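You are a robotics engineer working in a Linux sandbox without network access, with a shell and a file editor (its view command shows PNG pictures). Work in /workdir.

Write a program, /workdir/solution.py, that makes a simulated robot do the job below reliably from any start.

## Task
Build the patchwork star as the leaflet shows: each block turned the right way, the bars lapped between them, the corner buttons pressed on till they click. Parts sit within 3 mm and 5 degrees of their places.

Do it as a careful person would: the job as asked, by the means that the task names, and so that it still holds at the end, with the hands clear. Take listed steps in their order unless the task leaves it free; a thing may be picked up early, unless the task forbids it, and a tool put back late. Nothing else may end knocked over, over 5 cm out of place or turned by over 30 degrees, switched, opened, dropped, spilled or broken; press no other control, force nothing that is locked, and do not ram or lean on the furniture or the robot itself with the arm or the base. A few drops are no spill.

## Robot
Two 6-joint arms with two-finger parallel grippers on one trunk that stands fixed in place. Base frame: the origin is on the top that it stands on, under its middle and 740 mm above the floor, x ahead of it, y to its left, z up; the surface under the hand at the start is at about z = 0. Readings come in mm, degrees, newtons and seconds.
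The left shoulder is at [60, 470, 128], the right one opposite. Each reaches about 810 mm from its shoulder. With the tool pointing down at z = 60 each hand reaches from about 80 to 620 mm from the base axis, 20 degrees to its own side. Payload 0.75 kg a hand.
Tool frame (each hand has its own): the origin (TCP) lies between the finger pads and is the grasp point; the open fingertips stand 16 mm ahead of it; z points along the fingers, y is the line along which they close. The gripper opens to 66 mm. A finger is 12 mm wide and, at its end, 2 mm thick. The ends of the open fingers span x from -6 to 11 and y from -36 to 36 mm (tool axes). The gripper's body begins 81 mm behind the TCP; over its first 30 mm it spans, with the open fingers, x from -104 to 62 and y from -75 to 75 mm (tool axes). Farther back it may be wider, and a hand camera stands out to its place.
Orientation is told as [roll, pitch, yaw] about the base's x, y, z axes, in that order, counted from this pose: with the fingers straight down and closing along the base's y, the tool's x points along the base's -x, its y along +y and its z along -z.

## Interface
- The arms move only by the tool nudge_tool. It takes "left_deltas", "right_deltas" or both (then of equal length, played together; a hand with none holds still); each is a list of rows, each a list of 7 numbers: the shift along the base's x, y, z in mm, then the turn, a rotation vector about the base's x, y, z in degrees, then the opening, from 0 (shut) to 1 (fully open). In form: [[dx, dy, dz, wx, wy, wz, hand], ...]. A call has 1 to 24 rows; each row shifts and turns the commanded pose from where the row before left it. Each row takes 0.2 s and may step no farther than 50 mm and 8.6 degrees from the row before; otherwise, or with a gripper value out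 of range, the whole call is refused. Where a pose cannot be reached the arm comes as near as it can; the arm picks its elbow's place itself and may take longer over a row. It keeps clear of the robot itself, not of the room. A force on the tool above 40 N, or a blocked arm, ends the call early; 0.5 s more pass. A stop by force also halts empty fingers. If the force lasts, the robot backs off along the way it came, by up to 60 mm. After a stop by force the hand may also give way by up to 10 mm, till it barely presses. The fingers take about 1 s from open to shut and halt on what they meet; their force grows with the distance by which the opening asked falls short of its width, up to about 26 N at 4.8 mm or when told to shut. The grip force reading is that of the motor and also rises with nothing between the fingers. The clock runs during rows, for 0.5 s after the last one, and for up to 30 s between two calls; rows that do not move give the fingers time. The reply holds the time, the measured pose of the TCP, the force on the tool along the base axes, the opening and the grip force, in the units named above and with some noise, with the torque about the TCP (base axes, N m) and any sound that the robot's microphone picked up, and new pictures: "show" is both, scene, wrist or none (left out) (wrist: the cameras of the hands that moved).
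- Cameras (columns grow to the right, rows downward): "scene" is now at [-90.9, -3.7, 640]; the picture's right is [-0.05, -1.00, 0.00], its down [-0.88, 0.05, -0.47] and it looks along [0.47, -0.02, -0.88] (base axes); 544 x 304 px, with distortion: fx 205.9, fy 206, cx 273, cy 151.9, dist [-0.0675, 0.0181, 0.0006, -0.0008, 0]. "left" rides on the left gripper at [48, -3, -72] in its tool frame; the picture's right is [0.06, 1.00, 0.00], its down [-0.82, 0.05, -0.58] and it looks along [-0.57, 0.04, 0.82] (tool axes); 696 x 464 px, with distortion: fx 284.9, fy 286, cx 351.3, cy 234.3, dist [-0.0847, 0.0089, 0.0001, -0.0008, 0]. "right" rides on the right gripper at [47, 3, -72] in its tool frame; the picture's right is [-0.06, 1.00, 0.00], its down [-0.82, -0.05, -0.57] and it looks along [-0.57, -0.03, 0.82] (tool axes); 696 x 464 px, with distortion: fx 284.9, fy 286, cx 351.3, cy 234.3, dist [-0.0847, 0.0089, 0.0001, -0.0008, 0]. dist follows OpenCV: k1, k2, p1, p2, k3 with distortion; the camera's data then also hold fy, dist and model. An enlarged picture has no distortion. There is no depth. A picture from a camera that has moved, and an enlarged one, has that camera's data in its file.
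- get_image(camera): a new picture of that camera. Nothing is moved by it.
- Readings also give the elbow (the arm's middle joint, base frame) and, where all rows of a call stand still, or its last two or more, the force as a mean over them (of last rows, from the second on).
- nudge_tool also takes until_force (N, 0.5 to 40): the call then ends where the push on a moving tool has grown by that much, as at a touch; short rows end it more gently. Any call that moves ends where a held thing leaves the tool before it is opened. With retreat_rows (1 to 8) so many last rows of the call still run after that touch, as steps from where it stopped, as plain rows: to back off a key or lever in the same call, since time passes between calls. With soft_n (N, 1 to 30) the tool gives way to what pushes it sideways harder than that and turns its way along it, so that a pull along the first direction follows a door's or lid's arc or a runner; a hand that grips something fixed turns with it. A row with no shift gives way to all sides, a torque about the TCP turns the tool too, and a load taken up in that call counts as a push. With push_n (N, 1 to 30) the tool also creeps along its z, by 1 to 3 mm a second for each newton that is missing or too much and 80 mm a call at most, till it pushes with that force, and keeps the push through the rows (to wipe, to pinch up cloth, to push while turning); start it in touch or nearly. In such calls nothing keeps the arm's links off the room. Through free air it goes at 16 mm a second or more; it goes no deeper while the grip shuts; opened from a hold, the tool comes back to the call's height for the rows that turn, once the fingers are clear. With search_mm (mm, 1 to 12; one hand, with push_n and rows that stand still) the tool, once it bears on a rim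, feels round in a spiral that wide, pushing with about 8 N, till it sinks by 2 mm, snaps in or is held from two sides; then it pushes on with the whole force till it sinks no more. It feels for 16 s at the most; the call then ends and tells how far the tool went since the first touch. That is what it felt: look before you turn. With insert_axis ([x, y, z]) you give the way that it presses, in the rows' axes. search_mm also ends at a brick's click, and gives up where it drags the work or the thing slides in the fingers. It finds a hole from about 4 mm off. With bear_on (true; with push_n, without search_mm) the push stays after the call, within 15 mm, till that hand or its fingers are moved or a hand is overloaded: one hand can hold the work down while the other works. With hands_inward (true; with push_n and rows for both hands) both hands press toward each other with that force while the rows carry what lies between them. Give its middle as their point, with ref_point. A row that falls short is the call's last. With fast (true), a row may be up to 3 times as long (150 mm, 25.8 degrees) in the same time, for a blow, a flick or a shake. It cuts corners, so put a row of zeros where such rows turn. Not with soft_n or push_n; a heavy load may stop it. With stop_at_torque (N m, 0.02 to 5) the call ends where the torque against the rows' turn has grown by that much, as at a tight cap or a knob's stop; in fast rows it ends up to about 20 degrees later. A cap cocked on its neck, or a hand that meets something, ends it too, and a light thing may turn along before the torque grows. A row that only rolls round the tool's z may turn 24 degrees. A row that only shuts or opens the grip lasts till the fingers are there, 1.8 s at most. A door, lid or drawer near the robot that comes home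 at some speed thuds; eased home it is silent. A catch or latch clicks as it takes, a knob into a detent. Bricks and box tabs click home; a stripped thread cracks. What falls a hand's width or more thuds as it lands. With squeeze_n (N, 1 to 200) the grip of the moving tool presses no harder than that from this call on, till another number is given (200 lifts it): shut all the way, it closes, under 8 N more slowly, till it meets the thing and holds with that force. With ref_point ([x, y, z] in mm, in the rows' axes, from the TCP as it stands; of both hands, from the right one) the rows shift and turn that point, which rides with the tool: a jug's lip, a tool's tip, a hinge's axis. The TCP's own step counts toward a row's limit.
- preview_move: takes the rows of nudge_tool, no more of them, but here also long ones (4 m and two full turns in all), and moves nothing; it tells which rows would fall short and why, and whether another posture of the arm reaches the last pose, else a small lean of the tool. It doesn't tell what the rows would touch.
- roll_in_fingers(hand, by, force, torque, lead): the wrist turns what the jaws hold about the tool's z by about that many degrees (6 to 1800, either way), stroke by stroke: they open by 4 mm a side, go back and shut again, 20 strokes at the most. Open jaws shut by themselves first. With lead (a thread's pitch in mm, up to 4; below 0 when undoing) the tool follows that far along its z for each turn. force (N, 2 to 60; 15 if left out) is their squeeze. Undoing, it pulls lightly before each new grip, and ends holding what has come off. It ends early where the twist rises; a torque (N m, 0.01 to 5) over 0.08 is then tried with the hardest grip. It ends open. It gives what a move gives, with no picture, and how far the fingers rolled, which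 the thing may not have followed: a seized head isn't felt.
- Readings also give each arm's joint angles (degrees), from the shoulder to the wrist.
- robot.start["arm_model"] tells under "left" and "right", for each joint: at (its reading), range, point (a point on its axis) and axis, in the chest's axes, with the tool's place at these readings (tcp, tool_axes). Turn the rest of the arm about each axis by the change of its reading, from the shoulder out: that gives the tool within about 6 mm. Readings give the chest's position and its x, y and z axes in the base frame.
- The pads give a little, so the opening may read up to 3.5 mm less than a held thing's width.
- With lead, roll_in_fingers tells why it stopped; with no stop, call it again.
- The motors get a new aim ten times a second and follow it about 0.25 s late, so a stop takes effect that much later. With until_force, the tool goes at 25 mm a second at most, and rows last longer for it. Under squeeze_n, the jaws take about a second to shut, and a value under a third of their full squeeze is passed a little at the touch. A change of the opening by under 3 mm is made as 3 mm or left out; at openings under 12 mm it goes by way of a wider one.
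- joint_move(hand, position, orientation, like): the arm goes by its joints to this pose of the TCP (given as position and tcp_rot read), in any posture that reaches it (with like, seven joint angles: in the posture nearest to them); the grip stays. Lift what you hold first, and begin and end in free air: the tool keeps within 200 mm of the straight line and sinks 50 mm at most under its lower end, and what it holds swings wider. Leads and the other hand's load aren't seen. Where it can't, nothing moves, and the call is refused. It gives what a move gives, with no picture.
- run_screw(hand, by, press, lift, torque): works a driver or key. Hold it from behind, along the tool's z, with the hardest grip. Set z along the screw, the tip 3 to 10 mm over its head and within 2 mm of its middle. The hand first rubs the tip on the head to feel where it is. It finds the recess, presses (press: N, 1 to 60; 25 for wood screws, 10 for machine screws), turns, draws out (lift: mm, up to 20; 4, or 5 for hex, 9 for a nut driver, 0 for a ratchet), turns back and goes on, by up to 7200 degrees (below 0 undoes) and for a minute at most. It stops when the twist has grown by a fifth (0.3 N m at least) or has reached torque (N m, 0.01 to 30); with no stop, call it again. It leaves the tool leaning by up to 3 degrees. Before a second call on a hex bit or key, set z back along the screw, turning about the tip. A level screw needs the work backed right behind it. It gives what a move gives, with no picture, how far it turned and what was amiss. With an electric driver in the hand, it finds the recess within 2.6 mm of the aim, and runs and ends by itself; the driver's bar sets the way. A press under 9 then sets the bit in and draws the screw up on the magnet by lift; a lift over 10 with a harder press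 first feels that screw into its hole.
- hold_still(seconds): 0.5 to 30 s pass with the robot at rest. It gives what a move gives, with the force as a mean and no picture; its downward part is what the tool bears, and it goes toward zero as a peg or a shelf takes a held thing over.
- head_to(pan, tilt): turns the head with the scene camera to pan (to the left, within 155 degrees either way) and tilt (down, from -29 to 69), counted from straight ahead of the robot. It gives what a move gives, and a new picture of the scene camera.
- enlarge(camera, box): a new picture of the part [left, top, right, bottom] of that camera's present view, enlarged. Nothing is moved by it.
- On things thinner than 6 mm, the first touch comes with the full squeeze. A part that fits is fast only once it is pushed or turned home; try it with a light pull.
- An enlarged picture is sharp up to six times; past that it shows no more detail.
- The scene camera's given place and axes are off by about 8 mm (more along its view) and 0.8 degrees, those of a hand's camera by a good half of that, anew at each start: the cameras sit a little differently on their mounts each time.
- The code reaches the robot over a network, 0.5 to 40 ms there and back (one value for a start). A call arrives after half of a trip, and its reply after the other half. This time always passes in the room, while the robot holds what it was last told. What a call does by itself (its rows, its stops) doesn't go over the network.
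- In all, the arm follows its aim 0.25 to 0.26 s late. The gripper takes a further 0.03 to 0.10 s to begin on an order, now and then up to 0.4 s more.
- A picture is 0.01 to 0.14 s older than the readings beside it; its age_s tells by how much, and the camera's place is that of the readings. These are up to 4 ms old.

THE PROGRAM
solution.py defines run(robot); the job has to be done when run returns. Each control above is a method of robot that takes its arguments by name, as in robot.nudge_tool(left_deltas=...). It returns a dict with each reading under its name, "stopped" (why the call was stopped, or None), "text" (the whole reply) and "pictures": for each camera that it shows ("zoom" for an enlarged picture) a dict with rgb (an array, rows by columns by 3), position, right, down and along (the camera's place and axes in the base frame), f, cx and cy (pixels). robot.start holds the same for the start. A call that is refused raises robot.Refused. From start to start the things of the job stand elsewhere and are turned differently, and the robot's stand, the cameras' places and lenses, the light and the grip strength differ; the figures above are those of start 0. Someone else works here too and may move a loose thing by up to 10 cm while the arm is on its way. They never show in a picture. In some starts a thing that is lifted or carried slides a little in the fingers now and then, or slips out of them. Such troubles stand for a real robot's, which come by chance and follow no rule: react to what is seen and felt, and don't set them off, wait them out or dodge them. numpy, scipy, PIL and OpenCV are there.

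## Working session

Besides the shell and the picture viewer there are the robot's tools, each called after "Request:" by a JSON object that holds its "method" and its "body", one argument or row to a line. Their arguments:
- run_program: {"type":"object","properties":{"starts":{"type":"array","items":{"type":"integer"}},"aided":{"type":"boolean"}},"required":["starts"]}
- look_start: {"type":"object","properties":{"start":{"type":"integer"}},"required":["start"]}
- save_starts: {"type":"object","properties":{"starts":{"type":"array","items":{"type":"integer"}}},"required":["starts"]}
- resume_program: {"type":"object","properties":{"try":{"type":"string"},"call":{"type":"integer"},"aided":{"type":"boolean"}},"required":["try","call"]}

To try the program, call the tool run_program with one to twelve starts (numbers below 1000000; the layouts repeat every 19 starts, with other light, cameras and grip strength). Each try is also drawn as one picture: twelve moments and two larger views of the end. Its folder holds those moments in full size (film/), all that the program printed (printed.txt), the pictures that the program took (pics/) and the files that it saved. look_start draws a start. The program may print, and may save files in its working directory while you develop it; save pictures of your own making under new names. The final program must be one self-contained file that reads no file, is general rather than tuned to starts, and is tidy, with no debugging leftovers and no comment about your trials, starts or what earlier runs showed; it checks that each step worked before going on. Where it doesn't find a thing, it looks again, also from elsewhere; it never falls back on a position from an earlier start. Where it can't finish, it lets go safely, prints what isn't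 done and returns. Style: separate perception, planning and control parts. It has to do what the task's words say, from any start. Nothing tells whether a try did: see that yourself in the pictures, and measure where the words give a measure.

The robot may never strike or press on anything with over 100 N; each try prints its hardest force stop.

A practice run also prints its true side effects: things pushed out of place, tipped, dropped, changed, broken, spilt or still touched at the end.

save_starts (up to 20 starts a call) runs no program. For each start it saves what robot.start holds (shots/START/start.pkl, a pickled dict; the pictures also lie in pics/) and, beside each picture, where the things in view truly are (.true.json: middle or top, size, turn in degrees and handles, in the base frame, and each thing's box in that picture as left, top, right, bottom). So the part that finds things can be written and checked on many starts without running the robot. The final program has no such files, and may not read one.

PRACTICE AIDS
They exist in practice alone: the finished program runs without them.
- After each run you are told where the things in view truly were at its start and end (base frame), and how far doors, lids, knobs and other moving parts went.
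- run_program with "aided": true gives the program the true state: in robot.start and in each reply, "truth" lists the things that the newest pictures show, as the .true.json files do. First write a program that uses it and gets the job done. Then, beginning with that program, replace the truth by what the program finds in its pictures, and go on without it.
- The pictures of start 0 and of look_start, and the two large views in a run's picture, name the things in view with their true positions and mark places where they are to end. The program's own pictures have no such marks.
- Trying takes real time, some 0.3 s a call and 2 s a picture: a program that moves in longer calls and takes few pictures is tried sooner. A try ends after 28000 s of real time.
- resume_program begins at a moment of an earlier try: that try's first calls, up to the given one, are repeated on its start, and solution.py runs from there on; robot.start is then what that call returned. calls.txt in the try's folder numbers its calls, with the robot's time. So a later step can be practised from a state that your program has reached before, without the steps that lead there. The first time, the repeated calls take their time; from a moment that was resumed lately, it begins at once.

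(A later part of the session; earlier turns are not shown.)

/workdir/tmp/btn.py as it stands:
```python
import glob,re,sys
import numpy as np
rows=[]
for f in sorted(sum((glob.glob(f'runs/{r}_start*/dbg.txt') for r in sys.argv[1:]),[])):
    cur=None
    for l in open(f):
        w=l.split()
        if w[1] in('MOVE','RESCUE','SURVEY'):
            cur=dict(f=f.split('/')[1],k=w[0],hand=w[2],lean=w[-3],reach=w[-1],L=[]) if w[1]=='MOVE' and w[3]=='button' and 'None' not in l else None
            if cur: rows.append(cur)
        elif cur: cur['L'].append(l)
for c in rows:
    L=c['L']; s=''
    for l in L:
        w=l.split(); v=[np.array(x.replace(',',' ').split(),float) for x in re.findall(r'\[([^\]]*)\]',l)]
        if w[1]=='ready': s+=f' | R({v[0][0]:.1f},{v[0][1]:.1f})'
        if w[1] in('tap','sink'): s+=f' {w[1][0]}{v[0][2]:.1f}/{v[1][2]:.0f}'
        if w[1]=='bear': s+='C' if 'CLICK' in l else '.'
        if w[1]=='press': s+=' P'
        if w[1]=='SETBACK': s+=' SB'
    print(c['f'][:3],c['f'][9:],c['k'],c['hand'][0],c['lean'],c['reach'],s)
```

Request:
{"method": "run_program", "body": {
  "starts": [306,219,220,221,222,223,224,225,226,227,228,229],
  "aided": true
}}

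```text
start 306: the program ran to its end; ended at 1255 s after 830 calls; force stops 0; side effects: none; picture: runs/025_start306/film.png
truly, at the start (base frame, mm): patchwork board middle [385.0, -11.0, 25.0], turned -89.0 degrees; patchwork block middle [286.0, 191.0, 9.0], turned -72.0 degrees; patchwork block middle [404.0, 282.0, 9.0], turned 5.0 degrees; patchwork block middle [488.0, 379.0, 9.0], turned -89.0 degrees; patchwork block middle [193.0, 305.0, 9.0], turned 5.0 degrees; patchwork block middle [501.0, 184.0, 9.0], turned -169.0 degrees; patchwork block middle [297.0, 313.0, 9.0], turned -78.0 degrees; patchwork block middle [423.0, 205.0, 9.0], turned -178.0 degrees; patchwork block middle [334.0, 411.0, 9.0], turned -100.0 degrees; patchwork block middle [500.0, 291.0, 9.0], turned -6.0 degrees; light bar middle [352.0, -173.0, 14.0], turned -3.0 degrees; light bar middle [392.0, -229.0, 14.0], turned 0.0 degrees; light bar middle [376.0, -269.0, 14.0], turned 3.0 degrees; dark bar middle [390.0, -314.0, 14.0], turned 0.0 degrees; dark bar middle [380.0, -354.0, 14.0], turned 0.0 degrees; dark bar middle [332.0, -399.0, 14.0], turned -1.0 degrees
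truly, at the end (base frame, mm): patchwork board middle [384.0, -10.0, 25.0], turned -89.0 degrees; patchwork block middle [384.0, -10.0, 21.0], turned 1.0 degrees; patchwork block middle [386.0, -81.0, 21.0], turned -178.0 degrees; patchwork block middle [382.0, 61.0, 21.0], turned 1.0 degrees; patchwork block middle [313.0, -12.0, 21.0], turned 91.0 degrees; patchwork block middle [455.0, -8.0, 21.0], turned -88.0 degrees; patchwork block middle [311.0, 59.0, 21.0], turned -179.0 degrees; patchwork block middle [457.0, -79.0, 21.0], turned 1.0 degrees; patchwork block middle [454.0, 63.0, 21.0], turned 91.0 degrees; patchwork block middle [315.0, -83.0, 21.0], turned -88.0 degrees; light bar middle [277.0, -13.0, 26.0], turned 91.0 degrees; light bar middle [419.0, -9.0, 26.0], turned -89.0 degrees; light bar middle [348.0, -11.0, 26.0], turned -89.0 degrees; dark bar middle [384.0, -46.0, 26.0], turned -178.0 degrees; dark bar middle [382.0, 25.0, 26.0], turned -179.0 degrees; dark bar middle [381.0, 97.0, 26.0], turned -179.0 degrees
Setback: the right arm was stopped: stopped in row 1 (right hand): the held thing left the tool; the commanded pose is now the measured one.
Setback: the right arm was stopped: stopped in row 6 (right hand): the held thing left the tool; the commanded pose is now the measured one.
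The star is finished.
real time 1962

start 219: the program ran to its end; ended at 1135 s after 824 calls; force stops 0; side effects: none; picture: runs/025_start219/film.png
truly, at the start (base frame, mm): patchwork board middle [364.0, 28.0, 25.0], turned 90.0 degrees; patchwork block middle [313.0, 199.0, 9.0], turned -83.0 degrees; patchwork block middle [403.0, 279.0, 9.0], turned 6.0 degrees; patchwork block middle [517.0, 426.0, 9.0], turned -106.0 degrees; patchwork block middle [159.0, 314.0, 9.0], turned 40.0 degrees; patchwork block middle [510.0, 205.0, 9.0], turned 176.0 degrees; patchwork block middle [270.0, 334.0, 9.0], turned -71.0 degrees; patchwork block middle [390.0, 205.0, 9.0], turned 178.0 degrees; patchwork block middle [358.0, 415.0, 9.0], turned -83.0 degrees; patchwork block middle [488.0, 337.0, 9.0], turned -19.0 degrees; light bar middle [308.0, -138.0, 14.0], turned 3.0 degrees; light bar middle [403.0, -221.0, 14.0], turned -4.0 degrees; light bar middle [356.0, -269.0, 14.0], turned -2.0 degrees; dark bar middle [376.0, -314.0, 14.0], turned 1.0 degrees; dark bar middle [380.0, -354.0, 14.0], turned 0.0 degrees; dark bar middle [321.0, -422.0, 14.0], turned 18.0 degrees
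truly, at the end (base frame, mm): patchwork board middle [364.0, 27.0, 25.0], turned 90.0 degrees; patchwork block middle [364.0, 27.0, 21.0], turned 0.0 degrees; patchwork block middle [293.0, 27.0, 21.0], turned 90.0 degrees; patchwork block middle [364.0, 98.0, 21.0], turned 0.0 degrees; patchwork block middle [435.0, 27.0, 21.0], turned -90.0 degrees; patchwork block middle [364.0, -44.0, 21.0], turned 180.0 degrees; patchwork block middle [293.0, 99.0, 21.0], turned -180.0 degrees; patchwork block middle [435.0, -44.0, 21.0], turned 0.0 degrees; patchwork block middle [435.0, 98.0, 21.0], turned 90.0 degrees; patchwork block middle [293.0, -44.0, 21.0], turned -90.0 degrees; light bar middle [400.0, 27.0, 26.0], turned -90.0 degrees; light bar middle [471.0, 27.0, 26.0], turned 90.0 degrees; light bar middle [329.0, 27.0, 26.0], turned -90.0 degrees; dark bar middle [364.0, 63.0, 26.0], turned 180.0 degrees; dark bar middle [364.0, 134.0, 26.0], turned 180.0 degrees; dark bar middle [365.0, -8.0, 26.0], turned 180.0 degrees
Setback: the red block is not where it was.
The star is finished.
real time 1964

start 220: the program ran to its end; ended at 1060 s after 709 calls; force stops 0; side effects: none; picture: runs/025_start220/film.png
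truly, at the start (base frame, mm): patchwork board middle [396.0, 9.0, 25.0], turned -96.0 degrees; patchwork block middle [280.0, 217.0, 9.0], turned -101.0 degrees; patchwork block middle [397.0, 282.0, 9.0], turned -2.0 degrees; patchwork block middle [497.0, 413.0, 9.0], turned -86.0 degrees; patchwork block middle [278.0, 407.0, 9.0], turned -167.0 degrees; patchwork block middle [495.0, 209.0, 9.0], turned -168.0 degrees; patchwork block middle [193.0, 234.0, 9.0], turned -86.0 degrees; patchwork block middle [403.0, 210.0, 9.0], turned -179.0 degrees; patchwork block middle [387.0, 407.0, 9.0], turned -55.0 degrees; patchwork block middle [473.0, 323.0, 9.0], turned -13.0 degrees; light bar middle [376.0, -172.0, 14.0], turned 3.0 degrees; light bar middle [380.0, -216.0, 14.0], turned 0.0 degrees; light bar middle [358.0, -271.0, 14.0], turned -2.0 degrees; dark bar middle [397.0, -316.0, 14.0], turned -3.0 degrees; dark bar middle [380.0, -354.0, 14.0], turned 0.0 degrees; dark bar middle [355.0, -394.0, 14.0], turned 1.0 degrees
truly, at the end (base frame, mm): patchwork board middle [396.0, 9.0, 25.0], turned -96.0 degrees; patchwork block middle [396.0, 9.0, 21.0], turned -6.0 degrees; patchwork block middle [388.0, -61.0, 21.0], turned 174.0 degrees; patchwork block middle [467.0, 2.0, 21.0], turned -96.0 degrees; patchwork block middle [403.0, 80.0, 21.0], turned -6.0 degrees; patchwork block middle [325.0, 17.0, 21.0], turned 84.0 degrees; patchwork block middle [474.0, 72.0, 21.0], turned 84.0 degrees; patchwork block middle [318.0, -54.0, 21.0], turned -96.0 degrees; patchwork block middle [332.0, 87.0, 21.0], turned 174.0 degrees; patchwork block middle [459.0, -69.0, 21.0], turned -6.0 degrees; light bar middle [431.0, 5.0, 26.0], turned -96.0 degrees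; light bar middle [289.0, 20.0, 26.0], turned 84.0 degrees; light bar middle [360.0, 13.0, 26.0], turned -96.0 degrees; dark bar middle [399.0, 45.0, 26.0], turned 174.0 degrees; dark bar middle [407.0, 115.0, 26.0], turned 174.0 degrees; dark bar middle [392.0, -26.0, 26.0], turned 174.0 degrees
The star is finished.
real time 1677

start 221: the program ran to its end; ended at 1151 s after 771 calls; force stops 0; side effects: none; picture: runs/025_start221/film.png
truly, at the start (base frame, mm): patchwork board middle [353.0, -39.0, 25.0], turned -96.0 degrees; patchwork block middle [178.0, 156.0, 9.0], turned -97.0 degrees; patchwork block middle [324.0, 259.0, 9.0], turned -5.0 degrees; patchwork block middle [431.0, 359.0, 9.0], turned 64.0 degrees; patchwork block middle [114.0, 325.0, 9.0], turned 38.0 degrees; patchwork block middle [445.0, 165.0, 9.0], turned -178.0 degrees; patchwork block middle [206.0, 275.0, 9.0], turned -91.0 degrees; patchwork block middle [272.0, 140.0, 9.0], turned -179.0 degrees; patchwork block middle [279.0, 379.0, 9.0], turned -78.0 degrees; patchwork block middle [428.0, 264.0, 9.0], turned -2.0 degrees; light bar middle [383.0, -219.0, 14.0], turned -6.0 degrees; light bar middle [364.0, -278.0, 14.0], turned -1.0 degrees; light bar middle [330.0, -312.0, 14.0], turned 0.0 degrees; dark bar middle [279.0, -367.0, 14.0], turned 0.0 degrees; dark bar middle [330.0, -404.0, 14.0], turned 0.0 degrees; dark bar middle [330.0, -450.0, 14.0], turned 0.0 degrees
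truly, at the end (base frame, mm): patchwork board middle [353.0, -40.0, 25.0], turned -96.0 degrees; patchwork block middle [353.0, -40.0, 21.0], turned -6.0 degrees; patchwork block middle [282.0, -32.0, 21.0], turned 84.0 degrees; patchwork block middle [361.0, 30.0, 21.0], turned -6.0 degrees; patchwork block middle [423.0, -48.0, 21.0], turned -96.0 degrees; patchwork block middle [345.0, -111.0, 21.0], turned 174.0 degrees; patchwork block middle [290.0, 38.0, 21.0], turned 174.0 degrees; patchwork block middle [275.0, -103.0, 21.0], turned -96.0 degrees; patchwork block middle [431.0, 23.0, 21.0], turned 84.0 degrees; patchwork block middle [416.0, -118.0, 21.0], turned -6.0 degrees; light bar middle [247.0, -28.0, 26.0], turned 84.0 degrees; light bar middle [388.0, -44.0, 26.0], turned -96.0 degrees; light bar middle [317.0, -36.0, 26.0], turned 84.0 degrees; dark bar middle [364.0, 66.0, 26.0], turned 174.0 degrees; dark bar middle [357.0, -5.0, 26.0], turned 174.0 degrees; dark bar middle [349.0, -75.0, 26.0], turned 174.0 degrees
The star is finished.
real time 1820

start 222: the program ran to its end; ended at 1074 s after 710 calls; force stops 0; side effects: none; picture: runs/025_start222/film.png
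truly, at the start (base frame, mm): patchwork board middle [406.0, 19.0, 25.0], turned -83.0 degrees; patchwork block middle [218.0, 199.0, 9.0], turned -75.0 degrees; patchwork block middle [381.0, 289.0, 9.0], turned -6.0 degrees; patchwork block middle [510.0, 369.0, 9.0], turned -97.0 degrees; patchwork block middle [194.0, 353.0, 9.0], turned -6.0 degrees; patchwork block middle [516.0, 215.0, 9.0], turned -170.0 degrees; patchwork block middle [279.0, 317.0, 9.0], turned -105.0 degrees; patchwork block middle [336.0, 201.0, 9.0], turned -179.0 degrees; patchwork block middle [400.0, 406.0, 9.0], turned -100.0 degrees; patchwork block middle [489.0, 294.0, 9.0], turned -4.0 degrees; light bar middle [299.0, -159.0, 14.0], turned -2.0 degrees; light bar middle [400.0, -215.0, 14.0], turned -6.0 degrees; light bar middle [381.0, -268.0, 14.0], turned -3.0 degrees; dark bar middle [383.0, -310.0, 14.0], turned -2.0 degrees; dark bar middle [342.0, -358.0, 14.0], turned -5.0 degrees; dark bar middle [338.0, -426.0, 14.0], turned 0.0 degrees
truly, at the end (base frame, mm): patchwork board middle [406.0, 18.0, 25.0], turned -83.0 degrees; patchwork block middle [407.0, 18.0, 21.0], turned 7.0 degrees; patchwork block middle [397.0, 89.0, 21.0], turned 7.0 degrees; patchwork block middle [416.0, -52.0, 21.0], turned -173.0 degrees; patchwork block middle [336.0, 9.0, 21.0], turned 97.0 degrees; patchwork block middle [477.0, 27.0, 21.0], turned -83.0 degrees; patchwork block middle [486.0, -43.0, 21.0], turned 7.0 degrees; patchwork block middle [345.0, -61.0, 21.0], turned -83.0 degrees; patchwork block middle [327.0, 80.0, 21.0], turned -173.0 degrees; patchwork block middle [468.0, 98.0, 21.0], turned 97.0 degrees; light bar middle [300.0, 5.0, 26.0], turned -83.0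 degrees; light bar middle [442.0, 23.0, 26.0], turned 97.0 degrees; light bar middle [371.0, 14.0, 26.0], turned -83.0 degrees; dark bar middle [402.0, 54.0, 26.0], turned -173.0 degrees; dark bar middle [411.0, -17.0, 26.0], turned -173.0 degrees; dark bar middle [393.0, 124.0, 26.0], turned -173.0 degrees
The star is finished.
real time 1782

start 223: the program ran to its end; ended at 1085 s after 749 calls; force stops 0; side effects: none; picture: runs/025_start223/film.png
truly, at the start (base frame, mm): patchwork board middle [389.0, 17.0, 25.0], turned -171.0 degrees; patchwork block middle [291.0, 213.0, 9.0], turned -85.0 degrees; patchwork block middle [385.0, 281.0, 9.0], turned 2.0 degrees; patchwork block middle [509.0, 389.0, 9.0], turned -93.0 degrees; patchwork block middle [209.0, 375.0, 9.0], turned -15.0 degrees; patchwork block middle [461.0, 206.0, 9.0], turned -170.0 degrees; patchwork block middle [185.0, 277.0, 9.0], turned -80.0 degrees; patchwork block middle [385.0, 200.0, 9.0], turned -176.0 degrees; patchwork block middle [380.0, 398.0, 9.0], turned -106.0 degrees; patchwork block middle [490.0, 307.0, 9.0], turned -9.0 degrees; light bar middle [395.0, -173.0, 14.0], turned 2.0 degrees; light bar middle [379.0, -213.0, 14.0], turned 2.0 degrees; light bar middle [371.0, -262.0, 14.0], turned -6.0 degrees; dark bar middle [381.0, -313.0, 14.0], turned -2.0 degrees; dark bar middle [380.0, -354.0, 14.0], turned 0.0 degrees; dark bar middle [351.0, -409.0, 14.0], turned 176.0 degrees
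truly, at the end (base frame, mm): patchwork board middle [388.0, 16.0, 25.0], turned -171.0 degrees; patchwork block middle [388.0, 16.0, 21.0], turned 9.0 degrees; patchwork block middle [377.0, 86.0, 21.0], turned 9.0 degrees; patchwork block middle [399.0, -55.0, 21.0], turned -171.0 degrees; patchwork block middle [317.0, 5.0, 21.0], turned 99.0 degrees; patchwork block middle [458.0, 26.0, 21.0], turned -81.0 degrees; patchwork block middle [307.0, 75.0, 21.0], turned -171.0 degrees; patchwork block middle [329.0, -66.0, 21.0], turned -81.0 degrees; patchwork block middle [447.0, 97.0, 21.0], turned 99.0 degrees; patchwork block middle [469.0, -44.0, 21.0], turned 9.0 degrees; light bar middle [382.0, 51.0, 26.0], turned 9.0 degrees; light bar middle [371.0, 121.0, 26.0], turned 9.0 degrees; light bar middle [393.0, -19.0, 26.0], turned -171.0 degrees; dark bar middle [493.0, 32.0, 26.0], turned 99.0 degrees; dark bar middle [423.0, 21.0, 26.0], turned 99.0 degrees; dark bar middle [282.0, -1.0, 26.0], turned 99.0 degrees
The star is finished.
real time 1723

start 224: the program ran to its end; ended at 1208 s after 871 calls; force stops 0; side effects: none; picture: runs/025_start224/film.png
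truly, at the start (base frame, mm): patchwork board middle [344.0, 51.0, 25.0], turned -80.0 degrees; patchwork block middle [241.0, 262.0, 9.0], turned -83.0 degrees; patchwork block middle [334.0, 356.0, 9.0], turned 6.0 degrees; patchwork block middle [414.0, 473.0, 9.0], turned -86.0 degrees; patchwork block middle [140.0, 347.0, 9.0], turned -136.0 degrees; patchwork block middle [442.0, 257.0, 9.0], turned 173.0 degrees; patchwork block middle [251.0, 375.0, 9.0], turned -82.0 degrees; patchwork block middle [335.0, 269.0, 9.0], turned -167.0 degrees; patchwork block middle [262.0, 454.0, 9.0], turned -74.0 degrees; patchwork block middle [447.0, 371.0, 9.0], turned 0.0 degrees; light bar middle [339.0, -123.0, 14.0], turned 2.0 degrees; light bar middle [348.0, -172.0, 14.0], turned 1.0 degrees; light bar middle [310.0, -224.0, 14.0], turned 1.0 degrees; dark bar middle [300.0, -263.0, 14.0], turned -2.0 degrees; dark bar middle [330.0, -304.0, 14.0], turned 0.0 degrees; dark bar middle [260.0, -351.0, 14.0], turned 0.0 degrees
truly, at the end (base frame, mm): patchwork board middle [344.0, 51.0, 25.0], turned -80.0 degrees; patchwork block middle [345.0, 51.0, 21.0], turned -170.0 degrees; patchwork block middle [332.0, 121.0, 21.0], turned 10.0 degrees; patchwork block middle [357.0, -19.0, 21.0], turned -170.0 degrees; patchwork block middle [415.0, 64.0, 21.0], turned -80.0 degrees; patchwork block middle [274.0, 39.0, 21.0], turned 100.0 degrees; patchwork block middle [427.0, -6.0, 21.0], turned 10.0 degrees; patchwork block middle [262.0, 109.0, 21.0], turned -170.0 degrees; patchwork block middle [287.0, -31.0, 21.0], turned -80.0 degrees; patchwork block middle [402.0, 134.0, 21.0], turned 100.0 degrees; light bar middle [309.0, 45.0, 26.0], turned 100.0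 degrees; light bar middle [239.0, 33.0, 26.0], turned 100.0 degrees; light bar middle [379.0, 57.0, 26.0], turned 100.0 degrees; dark bar middle [325.0, 156.0, 26.0], turned 10.0 degrees; dark bar middle [338.0, 86.0, 26.0], turned 10.0 degrees; dark bar middle [363.0, -54.0, 26.0], turned -170.0 degrees
Setback: the red block is not where it was.
Setback: the dark bar does not go in.
The star is finished.
real time 2005

start 225: the program ran to its end; ended at 1126 s after 777 calls; force stops 0; side effects: none; picture: runs/025_start225/film.png
truly, at the start (base frame, mm): patchwork board middle [378.0, -103.0, 25.0], turned -95.0 degrees; patchwork block middle [258.0, 107.0, 9.0], turned -131.0 degrees; patchwork block middle [397.0, 186.0, 9.0], turned -8.0 degrees; patchwork block middle [475.0, 316.0, 9.0], turned -80.0 degrees; patchwork block middle [213.0, 245.0, 9.0], turned 18.0 degrees; patchwork block middle [489.0, 106.0, 9.0], turned -176.0 degrees; patchwork block middle [306.0, 242.0, 9.0], turned -77.0 degrees; patchwork block middle [414.0, 99.0, 9.0], turned 173.0 degrees; patchwork block middle [389.0, 328.0, 9.0], turned -86.0 degrees; patchwork block middle [494.0, 226.0, 9.0], turned -6.0 degrees; light bar middle [311.0, -275.0, 14.0], turned 5.0 degrees; light bar middle [380.0, -316.0, 14.0], turned 0.0 degrees; light bar middle [292.0, -367.0, 14.0], turned 2.0 degrees; dark bar middle [383.0, -410.0, 14.0], turned -4.0 degrees; dark bar middle [407.0, -467.0, 14.0], turned -4.0 degrees; dark bar middle [437.0, -532.0, 14.0], turned 3.0 degrees
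truly, at the end (base frame, mm): patchwork board middle [379.0, -103.0, 25.0], turned -95.0 degrees; patchwork block middle [379.0, -103.0, 21.0], turned 175.0 degrees; patchwork block middle [384.0, -32.0, 21.0], turned -5.0 degrees; patchwork block middle [308.0, -97.0, 21.0], turned 85.0 degrees; patchwork block middle [373.0, -174.0, 21.0], turned 175.0 degrees; patchwork block middle [450.0, -108.0, 21.0], turned -95.0 degrees; patchwork block middle [313.0, -26.0, 21.0], turned 175.0 degrees; patchwork block middle [444.0, -179.0, 21.0], turned -5.0 degrees; patchwork block middle [302.0, -168.0, 21.0], turned -95.0 degrees; patchwork block middle [455.0, -38.0, 21.0], turned 85.0 degrees; light bar middle [343.0, -100.0, 26.0], turned 85.0 degrees; light bar middle [272.0, -94.0, 26.0], turned 85.0 degrees; light bar middle [414.0, -106.0, 26.0], turned -95.0 degrees; dark bar middle [370.0, -209.0, 26.0], turned -5.0 degrees; dark bar middle [376.0, -138.0, 26.0], turned 175.0 degrees; dark bar middle [381.0, -68.0, 26.0], turned 175.0 degrees
The star is finished.
real time 1837

start 226: the program ran to its end; ended at 999 s after 717 calls; force stops 0; side effects: none; picture: runs/025_start226/film.png
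truly, at the start (base frame, mm): patchwork board middle [401.0, 45.0, 25.0], turned -91.0 degrees; patchwork block middle [216.0, 241.0, 9.0], turned -100.0 degrees; patchwork block middle [401.0, 351.0, 9.0], turned 7.0 degrees; patchwork block middle [498.0, 463.0, 9.0], turned 76.0 degrees; patchwork block middle [281.0, 438.0, 9.0], turned -35.0 degrees; patchwork block middle [482.0, 220.0, 9.0], turned -166.0 degrees; patchwork block middle [204.0, 343.0, 9.0], turned -119.0 degrees; patchwork block middle [361.0, 270.0, 9.0], turned -162.0 degrees; patchwork block middle [365.0, 469.0, 9.0], turned -93.0 degrees; patchwork block middle [500.0, 348.0, 9.0], turned -4.0 degrees; light bar middle [343.0, -119.0, 14.0], turned -1.0 degrees; light bar middle [367.0, -168.0, 14.0], turned -4.0 degrees; light bar middle [376.0, -213.0, 14.0], turned 1.0 degrees; dark bar middle [397.0, -264.0, 14.0], turned 1.0 degrees; dark bar middle [358.0, -308.0, 14.0], turned 2.0 degrees; dark bar middle [386.0, -353.0, 14.0], turned 2.0 degrees
truly, at the end (base frame, mm): patchwork board middle [401.0, 45.0, 25.0], turned -91.0 degrees; patchwork block middle [401.0, 45.0, 21.0], turned 89.0 degrees; patchwork block middle [330.0, 46.0, 21.0], turned 89.0 degrees; patchwork block middle [402.0, 116.0, 21.0], turned -1.0 degrees; patchwork block middle [400.0, -26.0, 21.0], turned 179.0 degrees; patchwork block middle [472.0, 44.0, 21.0], turned -91.0 degrees; patchwork block middle [473.0, 115.0, 21.0], turned 89.0 degrees; patchwork block middle [331.0, 117.0, 21.0], turned 179.0 degrees; patchwork block middle [329.0, -25.0, 21.0], turned -91.0 degrees; patchwork block middle [471.0, -27.0, 21.0], turned -1.0 degrees; light bar middle [294.0, 47.0, 26.0], turned 89.0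 degrees; light bar middle [436.0, 44.0, 26.0], turned 89.0 degrees; light bar middle [365.0, 45.0, 26.0], turned -91.0 degrees; dark bar middle [402.0, 80.0, 26.0], turned 179.0 degrees; dark bar middle [399.0, -62.0, 26.0], turned 179.0 degrees; dark bar middle [400.0, 10.0, 26.0], turned 179.0 degrees
The star is finished.
real time 1611

start 227: the program ran to its end; ended at 1142 s after 749 calls; force stops 0; side effects: none; picture: runs/025_start227/film.png
truly, at the start (base frame, mm): patchwork board middle [392.0, -77.0, 25.0], turned -96.0 degrees; patchwork block middle [316.0, 109.0, 9.0], turned -90.0 degrees; patchwork block middle [390.0, 198.0, 9.0], turned -9.0 degrees; patchwork block middle [480.0, 333.0, 9.0], turned -87.0 degrees; patchwork block middle [257.0, 322.0, 9.0], turned -20.0 degrees; patchwork block middle [482.0, 121.0, 9.0], turned 178.0 degrees; patchwork block middle [213.0, 171.0, 9.0], turned -70.0 degrees; patchwork block middle [398.0, 121.0, 9.0], turned 173.0 degrees; patchwork block middle [301.0, 233.0, 9.0], turned -76.0 degrees; patchwork block middle [487.0, 231.0, 9.0], turned 13.0 degrees; light bar middle [390.0, -260.0, 14.0], turned -3.0 degrees; light bar middle [381.0, -312.0, 14.0], turned 2.0 degrees; light bar middle [390.0, -370.0, 14.0], turned -2.0 degrees; dark bar middle [393.0, -408.0, 14.0], turned 0.0 degrees; dark bar middle [392.0, -455.0, 14.0], turned 6.0 degrees; dark bar middle [381.0, -536.0, 14.0], turned -175.0 degrees
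truly, at the end (base frame, mm): patchwork board middle [392.0, -77.0, 25.0], turned -96.0 degrees; patchwork block middle [391.0, -76.0, 21.0], turned 174.0 degrees; patchwork block middle [384.0, -148.0, 21.0], turned 174.0 degrees; patchwork block middle [398.0, -6.0, 21.0], turned -6.0 degrees; patchwork block middle [321.0, -70.0, 21.0], turned 84.0 degrees; patchwork block middle [462.0, -83.0, 21.0], turned -96.0 degrees; patchwork block middle [314.0, -140.0, 21.0], turned -95.0 degrees; patchwork block middle [469.0, -13.0, 21.0], turned 84.0 degrees; patchwork block middle [328.0, 1.0, 21.0], turned 174.0 degrees; patchwork block middle [455.0, -155.0, 21.0], turned -5.0 degrees; light bar middle [285.0, -66.0, 26.0], turned 84.0 degrees; light bar middle [356.0, -73.0, 26.0], turned 84.0 degrees; light bar middle [427.0, -80.0, 26.0], turned -96.0 degrees; dark bar middle [395.0, -41.0, 26.0], turned 175.0 degrees; dark bar middle [388.0, -112.0, 26.0], turned 174.0 degrees; dark bar middle [381.0, -183.0, 26.0], turned 174.0 degrees
The star is finished.
real time 1861

start 228: the program ran to its end; ended at 1076 s after 741 calls; force stops 0; side effects: none; picture: runs/025_start228/film.png
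truly, at the start (base frame, mm): patchwork board middle [385.0, -10.0, 25.0], turned -87.0 degrees; patchwork block middle [260.0, 187.0, 9.0], turned -130.0 degrees; patchwork block middle [399.0, 284.0, 9.0], turned -114.0 degrees; patchwork block middle [471.0, 418.0, 9.0], turned 131.0 degrees; patchwork block middle [183.0, 337.0, 9.0], turned -31.0 degrees; patchwork block middle [467.0, 180.0, 9.0], turned 177.0 degrees; patchwork block middle [310.0, 284.0, 9.0], turned -122.0 degrees; patchwork block middle [370.0, 194.0, 9.0], turned 164.0 degrees; patchwork block middle [346.0, 406.0, 9.0], turned -121.0 degrees; patchwork block middle [485.0, 265.0, 9.0], turned -19.0 degrees; light bar middle [319.0, -166.0, 14.0], turned 0.0 degrees; light bar middle [347.0, -211.0, 14.0], turned 1.0 degrees; light bar middle [326.0, -255.0, 14.0], turned -3.0 degrees; dark bar middle [367.0, -312.0, 14.0], turned -1.0 degrees; dark bar middle [453.0, -360.0, 14.0], turned 1.0 degrees; dark bar middle [338.0, -424.0, 14.0], turned 0.0 degrees
truly, at the end (base frame, mm): patchwork board middle [385.0, -10.0, 25.0], turned -87.0 degrees; patchwork block middle [385.0, -10.0, 21.0], turned 93.0 degrees; patchwork block middle [382.0, 60.0, 21.0], turned 3.0 degrees; patchwork block middle [389.0, -82.0, 21.0], turned -177.0 degrees; patchwork block middle [314.0, -14.0, 21.0], turned 93.0 degrees; patchwork block middle [456.0, -7.0, 21.0], turned -87.0 degrees; patchwork block middle [311.0, 57.0, 21.0], turned -177.0 degrees; patchwork block middle [318.0, -85.0, 21.0], turned -87.0 degrees; patchwork block middle [453.0, 64.0, 21.0], turned 93.0 degrees; patchwork block middle [460.0, -78.0, 21.0], turned 3.0 degrees; light bar middle [278.0, -16.0, 26.0], turned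 93.0 degrees; light bar middle [421.0, -9.0, 26.0], turned -87.0 degrees; light bar middle [350.0, -12.0, 26.0], turned -87.0 degrees; dark bar middle [390.0, -117.0, 26.0], turned -177.0 degrees; dark bar middle [383.0, 25.0, 26.0], turned -177.0 degrees; dark bar middle [387.0, -46.0, 26.0], turned -177.0 degrees
The star is finished.
real time 1749

start 229: the program ran to its end; ended at 1104 s after 755 calls; force stops 0; side effects: none; picture: runs/025_start229/film.png
truly, at the start (base frame, mm): patchwork board middle [345.0, 0.0, 25.0], turned -89.0 degrees; patchwork block middle [169.0, 199.0, 9.0], turned -73.0 degrees; patchwork block middle [332.0, 317.0, 9.0], turned -16.0 degrees; patchwork block middle [434.0, 421.0, 9.0], turned -78.0 degrees; patchwork block middle [228.0, 407.0, 9.0], turned 12.0 degrees; patchwork block middle [432.0, 175.0, 9.0], turned -179.0 degrees; patchwork block middle [178.0, 305.0, 9.0], turned -80.0 degrees; patchwork block middle [339.0, 219.0, 9.0], turned 35.0 degrees; patchwork block middle [307.0, 418.0, 9.0], turned -101.0 degrees; patchwork block middle [434.0, 315.0, 9.0], turned -4.0 degrees; light bar middle [283.0, -173.0, 14.0], turned 3.0 degrees; light bar middle [279.0, -223.0, 14.0], turned 0.0 degrees; light bar middle [315.0, -266.0, 14.0], turned -4.0 degrees; dark bar middle [301.0, -318.0, 14.0], turned 0.0 degrees; dark bar middle [230.0, -365.0, 14.0], turned -2.0 degrees; dark bar middle [321.0, -405.0, 14.0], turned 1.0 degrees
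truly, at the end (base frame, mm): patchwork board middle [345.0, 1.0, 25.0], turned -89.0 degrees; patchwork block middle [345.0, 1.0, 21.0], turned 91.0 degrees; patchwork block middle [274.0, -1.0, 21.0], turned 91.0 degrees; patchwork block middle [344.0, 72.0, 21.0], turned 1.0 degrees; patchwork block middle [346.0, -70.0, 21.0], turned -179.0 degrees; patchwork block middle [416.0, 2.0, 21.0], turned -89.0 degrees; patchwork block middle [417.0, -69.0, 21.0], turned 1.0 degrees; patchwork block middle [273.0, 71.0, 21.0], turned -179.0 degrees; patchwork block middle [415.0, 73.0, 21.0], turned 91.0 degrees; patchwork block middle [275.0, -72.0, 21.0], turned -89.0 degrees; light bar middle [238.0, -1.0, 26.0], turned 91.0 degrees; light bar middle [380.0, 1.0, 26.0], turned -89.0 degrees; light bar middle [309.0, 0.0, 26.0], turned -89.0 degrees; dark bar middle [345.0, -35.0, 26.0], turned -179.0 degrees; dark bar middle [344.0, 36.0, 26.0], turned -179.0 degrees; dark bar middle [343.0, 107.0, 26.0], turned -179.0 degrees
Setback: the right arm was stopped: stopped in row 9 (right hand): the held thing left the tool; the commanded pose is now the measured one.
The star is finished.
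real time 1842
```

```bash
cd /workdir; python3 tmp/btn.py 025 | cut -c1-150; cat dev/sum.py | head -40; python3 dev/sum.py 025 | cut -c1-260
```

```text
025 219 701 l 12 388  | R(-0.8,0.5) t5.9/2 s1.1/4 s0.9/9.C
025 219 733 l 12 527  | R(-1.6,0.3) t2.7/1 s0.3/9.C
025 219 757 r 12 434  | R(-0.9,-0.0) t6.8/3 t3.1/2 s0.9/2 s0.4/9.C
025 219 788 r 12 562  | R(0.3,-0.3) t5.9/-0 s4.3/-1 s0.7/6C
025 220 595 l 12 421  | R(0.1,-0.0) t4.8/2 s1.1/4 s1.1/6.C
025 220 620 r 12 443  | R(-1.6,-0.6) t5.2/1 s0.6/5..C
025 220 645 r 12 562  | R(-0.7,0.5) t3.9/0 s1.2/1 s1.0/4C
025 220 669 l 12 584  | R(-0.3,-0.3) t5.8/-1 s0.1/1...C
025 221 599 l 12 441  | R(0.3,0.7) t4.7/0 s1.1/3 s0.9/9.C
025 221 624 r 12 377  | R(0.3,0.1) t4.6/2 s0.4/3.C
025 221 650 r 12 498  | R(0.5,-0.3) t4.2/1 s1.1/6 s0.8/9C
025 221 674 l 12 582  | R(0.8,-0.9) t3.5/1 s0.2/0.......C
025 222 591 l 12 425  | R(-0.3,0.5) t4.8/0 s1.2/3 s0.9/8C
025 222 615 r 12 446  | R(0.5,-0.2) t6.3/2 t4.6/2 s0.9/3 s0.7/3..C
025 222 642 l 12 548  | R(1.1,0.4) t5.8/2 s1.1/3 s1.2/1...C
025 222 673 r 12 609  | R(0.2,0.8) t5.9/1 s1.3/0 s0.2/4.C
025 223 630 l 12 422  | R(0.8,1.1) t5.3/2 s0.6/2..C
025 223 657 l 12 537  | R(-0.5,-0.3) t4.3/1 s0.1/2.C
025 223 684 r 12 432  | R(0.7,0.3) t5.6/2 s1.0/4 s0.8/6C
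025 223 709 r 12 595  | R(0.1,-0.2) t4.0/-0 s0.7/1......C
025 224 751 l 12 369  | R(0.1,-0.9) t3.8/1 s1.1/9C
025 224 782 l 12 474  | R(0.9,0.8) t5.0/0 s0.5/1...C
025 224 808 r 12 446  | R(0.3,-0.5) t4.1/1 s-1.2/8
025 224 832 r 12 597  | R(0.5,1.0) t6.5/8....C
025 225 658 r 12 341  | R(0.1,-0.9) t3.7/1 s1.1/8C
025 225 685 r 12 490  | R(-0.1,-0.4) t4.5/2 s0.9/3 s0.8/6.C
025 225 711 r 12 531  | R(-0.0,-0.4) t5.0/0 s1.1/3 s1.0/5..C
025 225 737 r 24 639  | R(0.1,0.1) t1.7/-0 s0.4/2........C
025 226 584 l 12 395  | R(-1.6,-0.6) t6.5/7 t6.3/12... | R(0.0,0.8) t6.4/3 t4.6/2 s0.6/1...C
025 226 622 l 12 549  | R(0.6,0.5) t4.2/0 s0.7/3....C
025 226 650 r 12 472  | R(0.5,-0.5) t4.6/0 s0.9/5 s0.9/8C
025 226 678 r 24 606  | R(0.1,-0.1) t5.8/1 s1.0/2 s0.1/6....C
025 227 633 r 12 367  | R(0.2,0.5) t6.4/1 t4.5/0 s0.6/1.C
025 227 659 r 12 510  | R(2.0,-0.6) t7.7/3 t3.6/2 s1.0/-0 s0.2/5.C
025 227 686 l 12 491  | R(0.5,1.9) t5.5/2 s0.8/2 s0.7/4.C
025 227 713 l 24 633  | R(0.7,-0.0) t6.5/1 t4.3/-0 s0.7/2..C
025 228 621 l 12 437  | R(0.1,-0.3) t5.1/2 s0.5/5.C
025 228 646 r 12 411  | R(-1.0,0.2) t5.4/1 s0.5/1.C
025 228 670 r 12 559  | R(-0.1,0.2) s0.4/2........C
025 228 703 l 12 564  | R(0.8,0.7) t5.5/0 s1.4/4 s1.3/5..C
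025 229 629 l 12 406  | R(0.1,0.6) t6.8/4 t3.8/1 s0.2/4.C
025 229 655 r 12 409  | R(-0.4,-0.4) t6.3/2 t4.2/0 s1.1/3 s0.8/8C
025 229 682 r 12 546  | R(-0.1,-0.8) t5.7/-1 s2.0/3 s1.9/9C
025 229 707 l 12 532  | R(0.5,-1.4) t7.2/0 t7.2/0 t7.2/6 t7.2/9 | R(-0.7,0.6) t4.8/2 s1.1/5 s0.9/8.C
025 306 717 r 12 412  | R(0.1,0.5) t6.0/3 s1.0/5 s0.8/9C
025 306 743 l 12 436  | R(-0.2,0.3) t7.1/2 t3.6/1 s0.2/2..C
025 306 770 l 12 570  | R(0.9,-0.7) t4.8/-1 s0.8/3 s0.7/5.C
025 306 794 r 12 557  | R(0.2,-0.4) t5.4/0 s0.7/1..C
import sys,re,glob
for d in sorted(glob.glob(f'/workdir/runs/{sys.argv[1]}_start*'),key=lambda s:int(s.split('start')[1])):
    try: lines=open(d+'/dbg.txt').read().split('\n')
    except FileNotFoundError: continue
    out=[]; 
    for l in lines:
        k=l.split(' ')[0]
        if ' RESULT ' in l:
            n=l.split()[2][0].upper() if 'button' not in l else 'o'; t=l.split()[-1]
            out.append(n+(f'{t}@{k}' if t!='1' else ''))
        elif 'SETBACK' in l: out.append(f'[{k}:'+re.sub(r'the |arm was stopped: stopped in row \d+ \(\w+ hand\)|; the com.*|\(the read.*','',l.split('SETBACK ')[1])[:48]+']')
        elif l.split()[1:2] and l.split()[1] in('STAGED','SEEK','FOUND','RESCUE','HANDOVER','VISIT'): out.append(l.split()[1].lower()+'@'+k)
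        elif ' down ' in l: out.append('~')
        elif ' press ' in l and (not out or out[-1][0]!='P'): out.append(f'P@{k}')
    print(d.split('start')[1],' '.join(out))
219 T R R T Y T R3@246 [255:red block is not where it was] seek@275 found@280 R ~ T L L ~ L D4@520 D ~ D ~ D o o o o
220 T R R T Y T ~ R ~ T R L L L D D ~ D ~ D o o o o
221 T T R R T4@203 Y ~ R ~ T ~ R L L L D D D ~ D o o o o seek@731 found@735 visit@735 P@751
222 T R R T Y T ~ R R ~ T L L ~ L D D ~ D P@526 ~ D o o o o
223 T R T R3@160 Y T R ~ R ~ T L ~ L ~ L D D ~ D ~ D o o o o
224 T R T [134:red block is not where it was] seek@153 found@158 R Y T R T ~ R L L ~ L D D ~ [647:dark bar does not go in] ~ D ~ D o o o o
225 Y T R ~ T ~ R ~ R ~ T ~ R ~ T L L L D D D D o o o o
226 T R R T Y T R R ~ T L L ~ L D D ~ D ~ D o o o o
227 Y T R R ~ T ~ R ~ T ~ R ~ T L L L D D D ~ D o o o o
228 T R R T Y ~ T ~ R ~ T R L L L D3@486 D D ~ D o o o o
229 T R R T Y R T ~ R ~ T L L L [433:right : held thing left tool] seek@452 found@456 D D D ~ D o o o o
306 T R R T Y ~ T ~ R ~ T R L L L D [474:right : held thing left tool] seek@493 found@498 rescue@498 ~ seek@539 found@545 rescue@545 [552:right : held thing left tool] seek@571 found@575 rescue@575 handover@583 ~ D D D o o o o
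```

```bash
cd /workdir && awk '$1>=584 && $1<=612' runs/025_start226/dbg.txt | grep -v -E "board|hover" | cut -c1-110; awk '$1>=700' runs/025_start221/dbg.txt | grep -v "try " | grep -E "colours.*(0\.[0-7]|nan)|SEEK|FOUND|VISIT|press|CHECK|SURVEY" | cut -c1-120; grep -h colours runs/025_*/dbg.txt runs/021_*/dbg.txt runs/017_*/dbg.txt | awk '{k=$3; v=$NF; if(v<0.8) print k,$(NF-1),v}' | sort | uniq -c | sort -k4 -n | head -30
```

```text
584   head 0.95
584 CHECK 1.0 [-0.41  0.29  0.34 -0.04 -0.11 -0.26]
584 MOVE left button [214.86 167.85] [-106.5 -106.5] lean 12 reach 395
589 at part [ 0.81 -0.75 -0.01  0.34  0.1   0.  ] [-0.9 -0.2  1.5]
590 gripped 22.8 [ 0.3 -1.4  5.2]
592   held 0.76 [-0.69 -0.35  1.42 -0.06  0.01 -0.1 ]
594   held 0.84 [ 0.02 -0.12 -0.4  -0.07 -0.    0.  ]
594 look [-1.28 -2.19 30.26 -0.35] [ 1.  -0.9 -0.3]
597   held 0.91 [ 0.03 -0.   -0.   -0.05 -0.    0.  ]
597 look [-0.11  0.05 15.92 -0.05] [-0.7 -0.6 -0.6]
599 ready [-1.58 -0.57 11.64 -0.06] [-1.5  1.8  0.1]
600 tap [0.35 1.27 6.51 0.14] [0.4 0.  7.1]
601 tap [ 0.07  1.24  6.34 -0.03] [ 0.1 -0.4 11.6]
602 bear [-0.37  1.3   6.2  -0.  ] [ 0.   1.4 14.3] 
603 bear [-1.02  1.36  6.08  0.04] [-0.2  1.9 16.7] 
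604 bear [-1.33  1.2   6.07  0.06] [-1.8  2.3 18.2] 
606   held 0.9 [-0.02 -0.01 -0.04 -0.05  0.   -0.  ]
606 look [-1.08  2.8  16.01  0.34] [ 0.8 -0.4 -2. ]
609   held 0.91 [ 0.02 -0.01  0.02 -0.05 -0.   -0.  ]
609 look [ 1.66  0.02 15.97 -0.24] [-0.4  1.3 -1.4]
611 ready [ 0.02  0.77  9.33 -0.01] [-0.2  0.8  0.4]
612 tap [ 0.23 -0.31  6.38 -0.01] [ 0.5 -2.   2.6]
706 CHECK 0.91 [-0.51 -0.12 -0.56  0.04 -0.81  0.  ]
716 colours light bar 20 0.45
716 colours light bar 20 0.75
716 colours button 12 0.75
731 SEEK light bar [150.   0.] 150.0
735 FOUND True [245.55 -30.26  26.63] 1
735 SURVEY 1 1
735 VISIT right light bar
739 CHECK 0.99 [-0.08 -0.21 -0.88  0.04  0.39  0.05]
751 press 0.93 [ 0.2 -1.5 13. ] 
760 press 0.36 [-1.8 -4.9 15.6] 
      1 light 20 0.45
      1 red 64 0.73
      1 button 12 0.75
      1 light 20 0.75
      1 red 64 0.75
      1 red 64 0.77
      3 red 64 0.78
```

```bash
cd /workdir && awk '$1>=525 && $1<=648' runs/025_start224/dbg.txt | grep -v -E " board| head" | cut -c1-90 | head -90
```

```text
525   held 0.99 [ 0.    0.09  1.36 -0.07  0.    0.51]
528   held 0.98 [-0.04 -0.12 -0.31 -0.07  0.12 -0.05]
528 look [-0.34 -0.74 63.23  0.16] [ 1.  -0.6 -0.5]
532   held 0.99 [ 0.13 -0.01 -0.02 -0.11  0.09  0.02]
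532 look [-0.57 -0.23 36.02  0.04] [-1.  -0.3 -1.2]
534 ready [ 0.54 -0.17 29.79 -0.  ] [-0.6  0.7  0.3]
535 tap [ 0.11  0.38 26.93 -0.12] [-0.8  1.9  4.5]
536 tap [-0.62  0.59 23.96  0.03] [-1.7  0.3  3.2]
538   held 0.99 [ 0.5   0.1   0.54 -0.09 -0.16  0.07]
538 look [-0.16  0.48 24.1   0.06] [-0.5 -0.3  3.7]
539 tap [-0.19  0.51 22.92  0.12] [-3.   3.7 13.4]
541   held 0.96 [ 1.3   0.21  1.05 -0.07 -1.33 -0.08]
541 look [ 1.6   0.51 23.23 -0.  ] [0.7 0.4 1.8]
544   held 0.92 [ 3.1   0.49  2.14 -0.06 -0.47  0.11]
544 look [ 4.44  0.79 32.44  0.22] [ 0.2  0.8 -1.2]
548   held 0.95 [-3.49 -0.65 -2.64 -0.04  0.69 -0.15]
548 look [-3.08 -2.18 33.41 -0.21] [ 0.8  0.8 -0.8]
550 ready [ 0.4  -1.39 28.3   0.03] [ 0.7 -1.   0.5]
551 tap [ 0.64  0.43 24.85  0.13] [ 0.1 -0.2  0.5]
553   held 0.92 [ 3.32  0.59  2.55 -0.06 -0.66  0.16]
553 look [ 4.21  0.8  30.46  0.29] [-0.1  0.1  0.9]
556   held 0.9 [-1.57 -0.19 -0.69  0.02 -0.13 -0.12]
556 look [ 3.34  1.4  35.32  0.29] [ 0.5 -0.6 -0.9]
560   held 0.97 [-1.76 -0.44 -1.87 -0.03  0.66 -0.08]
560 look [-2.02 -1.21 33.29 -0.38] [ 1.4 -0.1 -2.2]
562 ready [ 1.61 -0.86 29.19  0.02] [-0.4 -1.3  0.1]
563 tap [ 2.1   0.37 23.83  0.  ] [-1.9  2.8  2.9]
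565   held 0.96 [ 2.57  0.4   1.81 -0.03 -0.99  0.02]
565 look [ 4.81  0.66 28.22  0.08] [-2.7  3.1  3.3]
568   held 0.91 [-3.15 -0.49 -2.12  0.05  0.46 -0.09]
568 look [ 1.71  1.4  30.43 -0.03] [ 0.  -0.7 -0.7]
571   held 0.94 [-0.79 -0.1  -0.32 -0.05  0.03 -0.06]
571 look [ 1.51  2.01 33.9  -0.02] [ 0.7 -0.9 -0.3]
575   held 0.96 [ 2.2   0.19  0.87 -0.13  0.02  0.11]
575 look [ 2.84 -2.13 37.77 -0.13] [ 0.3  0.5 -0.6]
577 ready [-1.27  0.39 30.18  0.03] [-0.4 -1.   1.3]
578 tap [-1.9  -0.38 25.41  0.14] [-2.7  3.   6. ]
580   held 0.97 [ 0.25  0.09  0.57 -0.02 -1.07  0.12]
580 look [-1.6  -0.18 27.23  0.34] [-1.7  3.3  5.7]
581 tap [-2.1   0.5  25.87  0.37] [-3.7  3.8 16.4]
583   held 0.95 [-0.94 -0.33 -1.11 -0.09 -0.75 -0.13]
583 look [-3.19  0.27 25.25  0.19] [-3.   3.7 16.8]
586   held 0.91 [ 0.21  0.08  0.24  0.   -0.12  0.04]
586 look [-3.88  1.84 34.02  0.36] [ 0.5 -0.3  0.1]
590   held 0.98 [-0.44 -0.09 -0.22 -0.03  0.06 -0.07]
590 look [ 0.79 -0.42 35.6   0.02] [ 0.4 -0.3 -1.4]
592 ready [ 0.    0.31 29.13 -0.22] [ 0.  -0.7  0.7]
593 tap [-0.32  0.07 24.64  0.07] [-2.6  3.2  1.7]
595   held 0.95 [ 2.43  0.49  2.09 -0.03 -0.83  0.2 ]
595 look [ 2.12  0.55 28.61  0.28] [-4.2  3.1  0.9]
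598   held 0.94 [-2.07 -0.39 -1.62  0.01  0.47 -0.1 ]
598 look [ 0.04  0.62 32.25 -0.21] [-0.3 -1.  -0.2]
602   held 0.98 [ 0.02 -0.05 -0.12 -0.04  0.06 -0.04]
602 look [ 0.71 -1.15 35.25 -0.01] [ 0.2 -0.1 -1.4]
604 ready [ 0.97 -1.54 29.19 -0.15] [-0.1  1.1  0.8]
605 tap [-0.69 -0.45 25.04 -0.07] [-0.4 -0.6  4.5]
607   held 0.98 [ 0.53  0.06  0.28 -0.04 -0.51  0.01]
607 look [-0.15 -0.58 26.53 -0.17] [-1.   1.6  4.8]
608 tap [-0.58 -0.21 25.74 -0.01] [-4.5  5.5 15.6]
610   held 0.96 [ 1.33  0.25  1.34 -0.07 -1.38  0.06]
610 look [ 0.67  0.19 28.2   0.1 ] [-3.6  5.8 15.9]
613   held 0.9 [-1.79 -0.33 -1.53  0.06  0.47 -0.08]
613 look [-2.03  1.04 33.59  0.15] [-0.1 -0.3 -1.1]
617   held 0.97 [ 0.58  0.08  0.41 -0.04 -0.13  0.01]
617 look [ 0.45 -0.01 36.49  0.25] [ 0.2 -0.7  0.3]
619 ready [ 2.32 -0.32 28.53  0.14] [0.2 0.  0.5]
620 tap [ 2.19 -0.9  23.52  0.08] [0.1 0.  1.1]
622   held 1.0 [-0.18 -0.04 -0.19 -0.04  0.1   0.01]
622 look [ 2.15 -1.09 24.27  0.1 ] [0.2 0.3 0. ]
623 tap [ 2.28 -0.43 17.86 -0.03] [ 1.4 -0.4  1.1]
625   held 0.96 [ 1.9   0.4   1.7  -0.04 -0.55  0.11]
625 look [ 4.15 -0.26 20.37  0.11] [ 2.  -0.9  1.7]
628   held 0.97 [ 0.17  0.03  0.23 -0.01 -0.1   0.01]
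628 look [ 4.07 -0.55 26.    0.17] [ 0.9 -1.  -0.7]
631   held 0.97 [-0.49 -0.17 -0.61 -0.03  0.22 -0.05]
631 look [ 2.96 -0.44 35.5  -0.4 ] [ 0.7 -1.2 -0.8]
635   held 0.97 [-1.54 -0.32 -1.36 -0.01  0.45 -0.1 ]
635 look [-0.65 -2.06 34.47 -0.4 ] [-0.9 -0.2 -1.6]
637 ready [-2.43 -0.17 29.79 -0.1 ] [ 0.5 -0.1  1.3]
638 tap [-3.43 -0.19 25.22  0.21] [0.1 1.7 5.7]
640   held 0.95 [-1.11 -0.18 -0.64 -0.   -0.3   0.01]
640 look [-4.91  0.42 23.3   0.13] [-0.7  1.1  7. ]
641 tap [-5.09  0.6  22.74  0.13] [-2.3  2.  14. ]
643   held 0.91 [ 2.75 -0.09 -0.34 -0.04 -1.71  0.41]
643 look [-1.97 -0.05 27.41  0.54] [-1.5  3.4 14.2]
646   held 0.96 [-1.53  0.24  1.03 -0.04  0.95 -0.32]
646 look [-4.05  0.61 33.12 -0.24] [-0.3  0.9 -1. ]
647 SETBACK the dark bar does not go in
```

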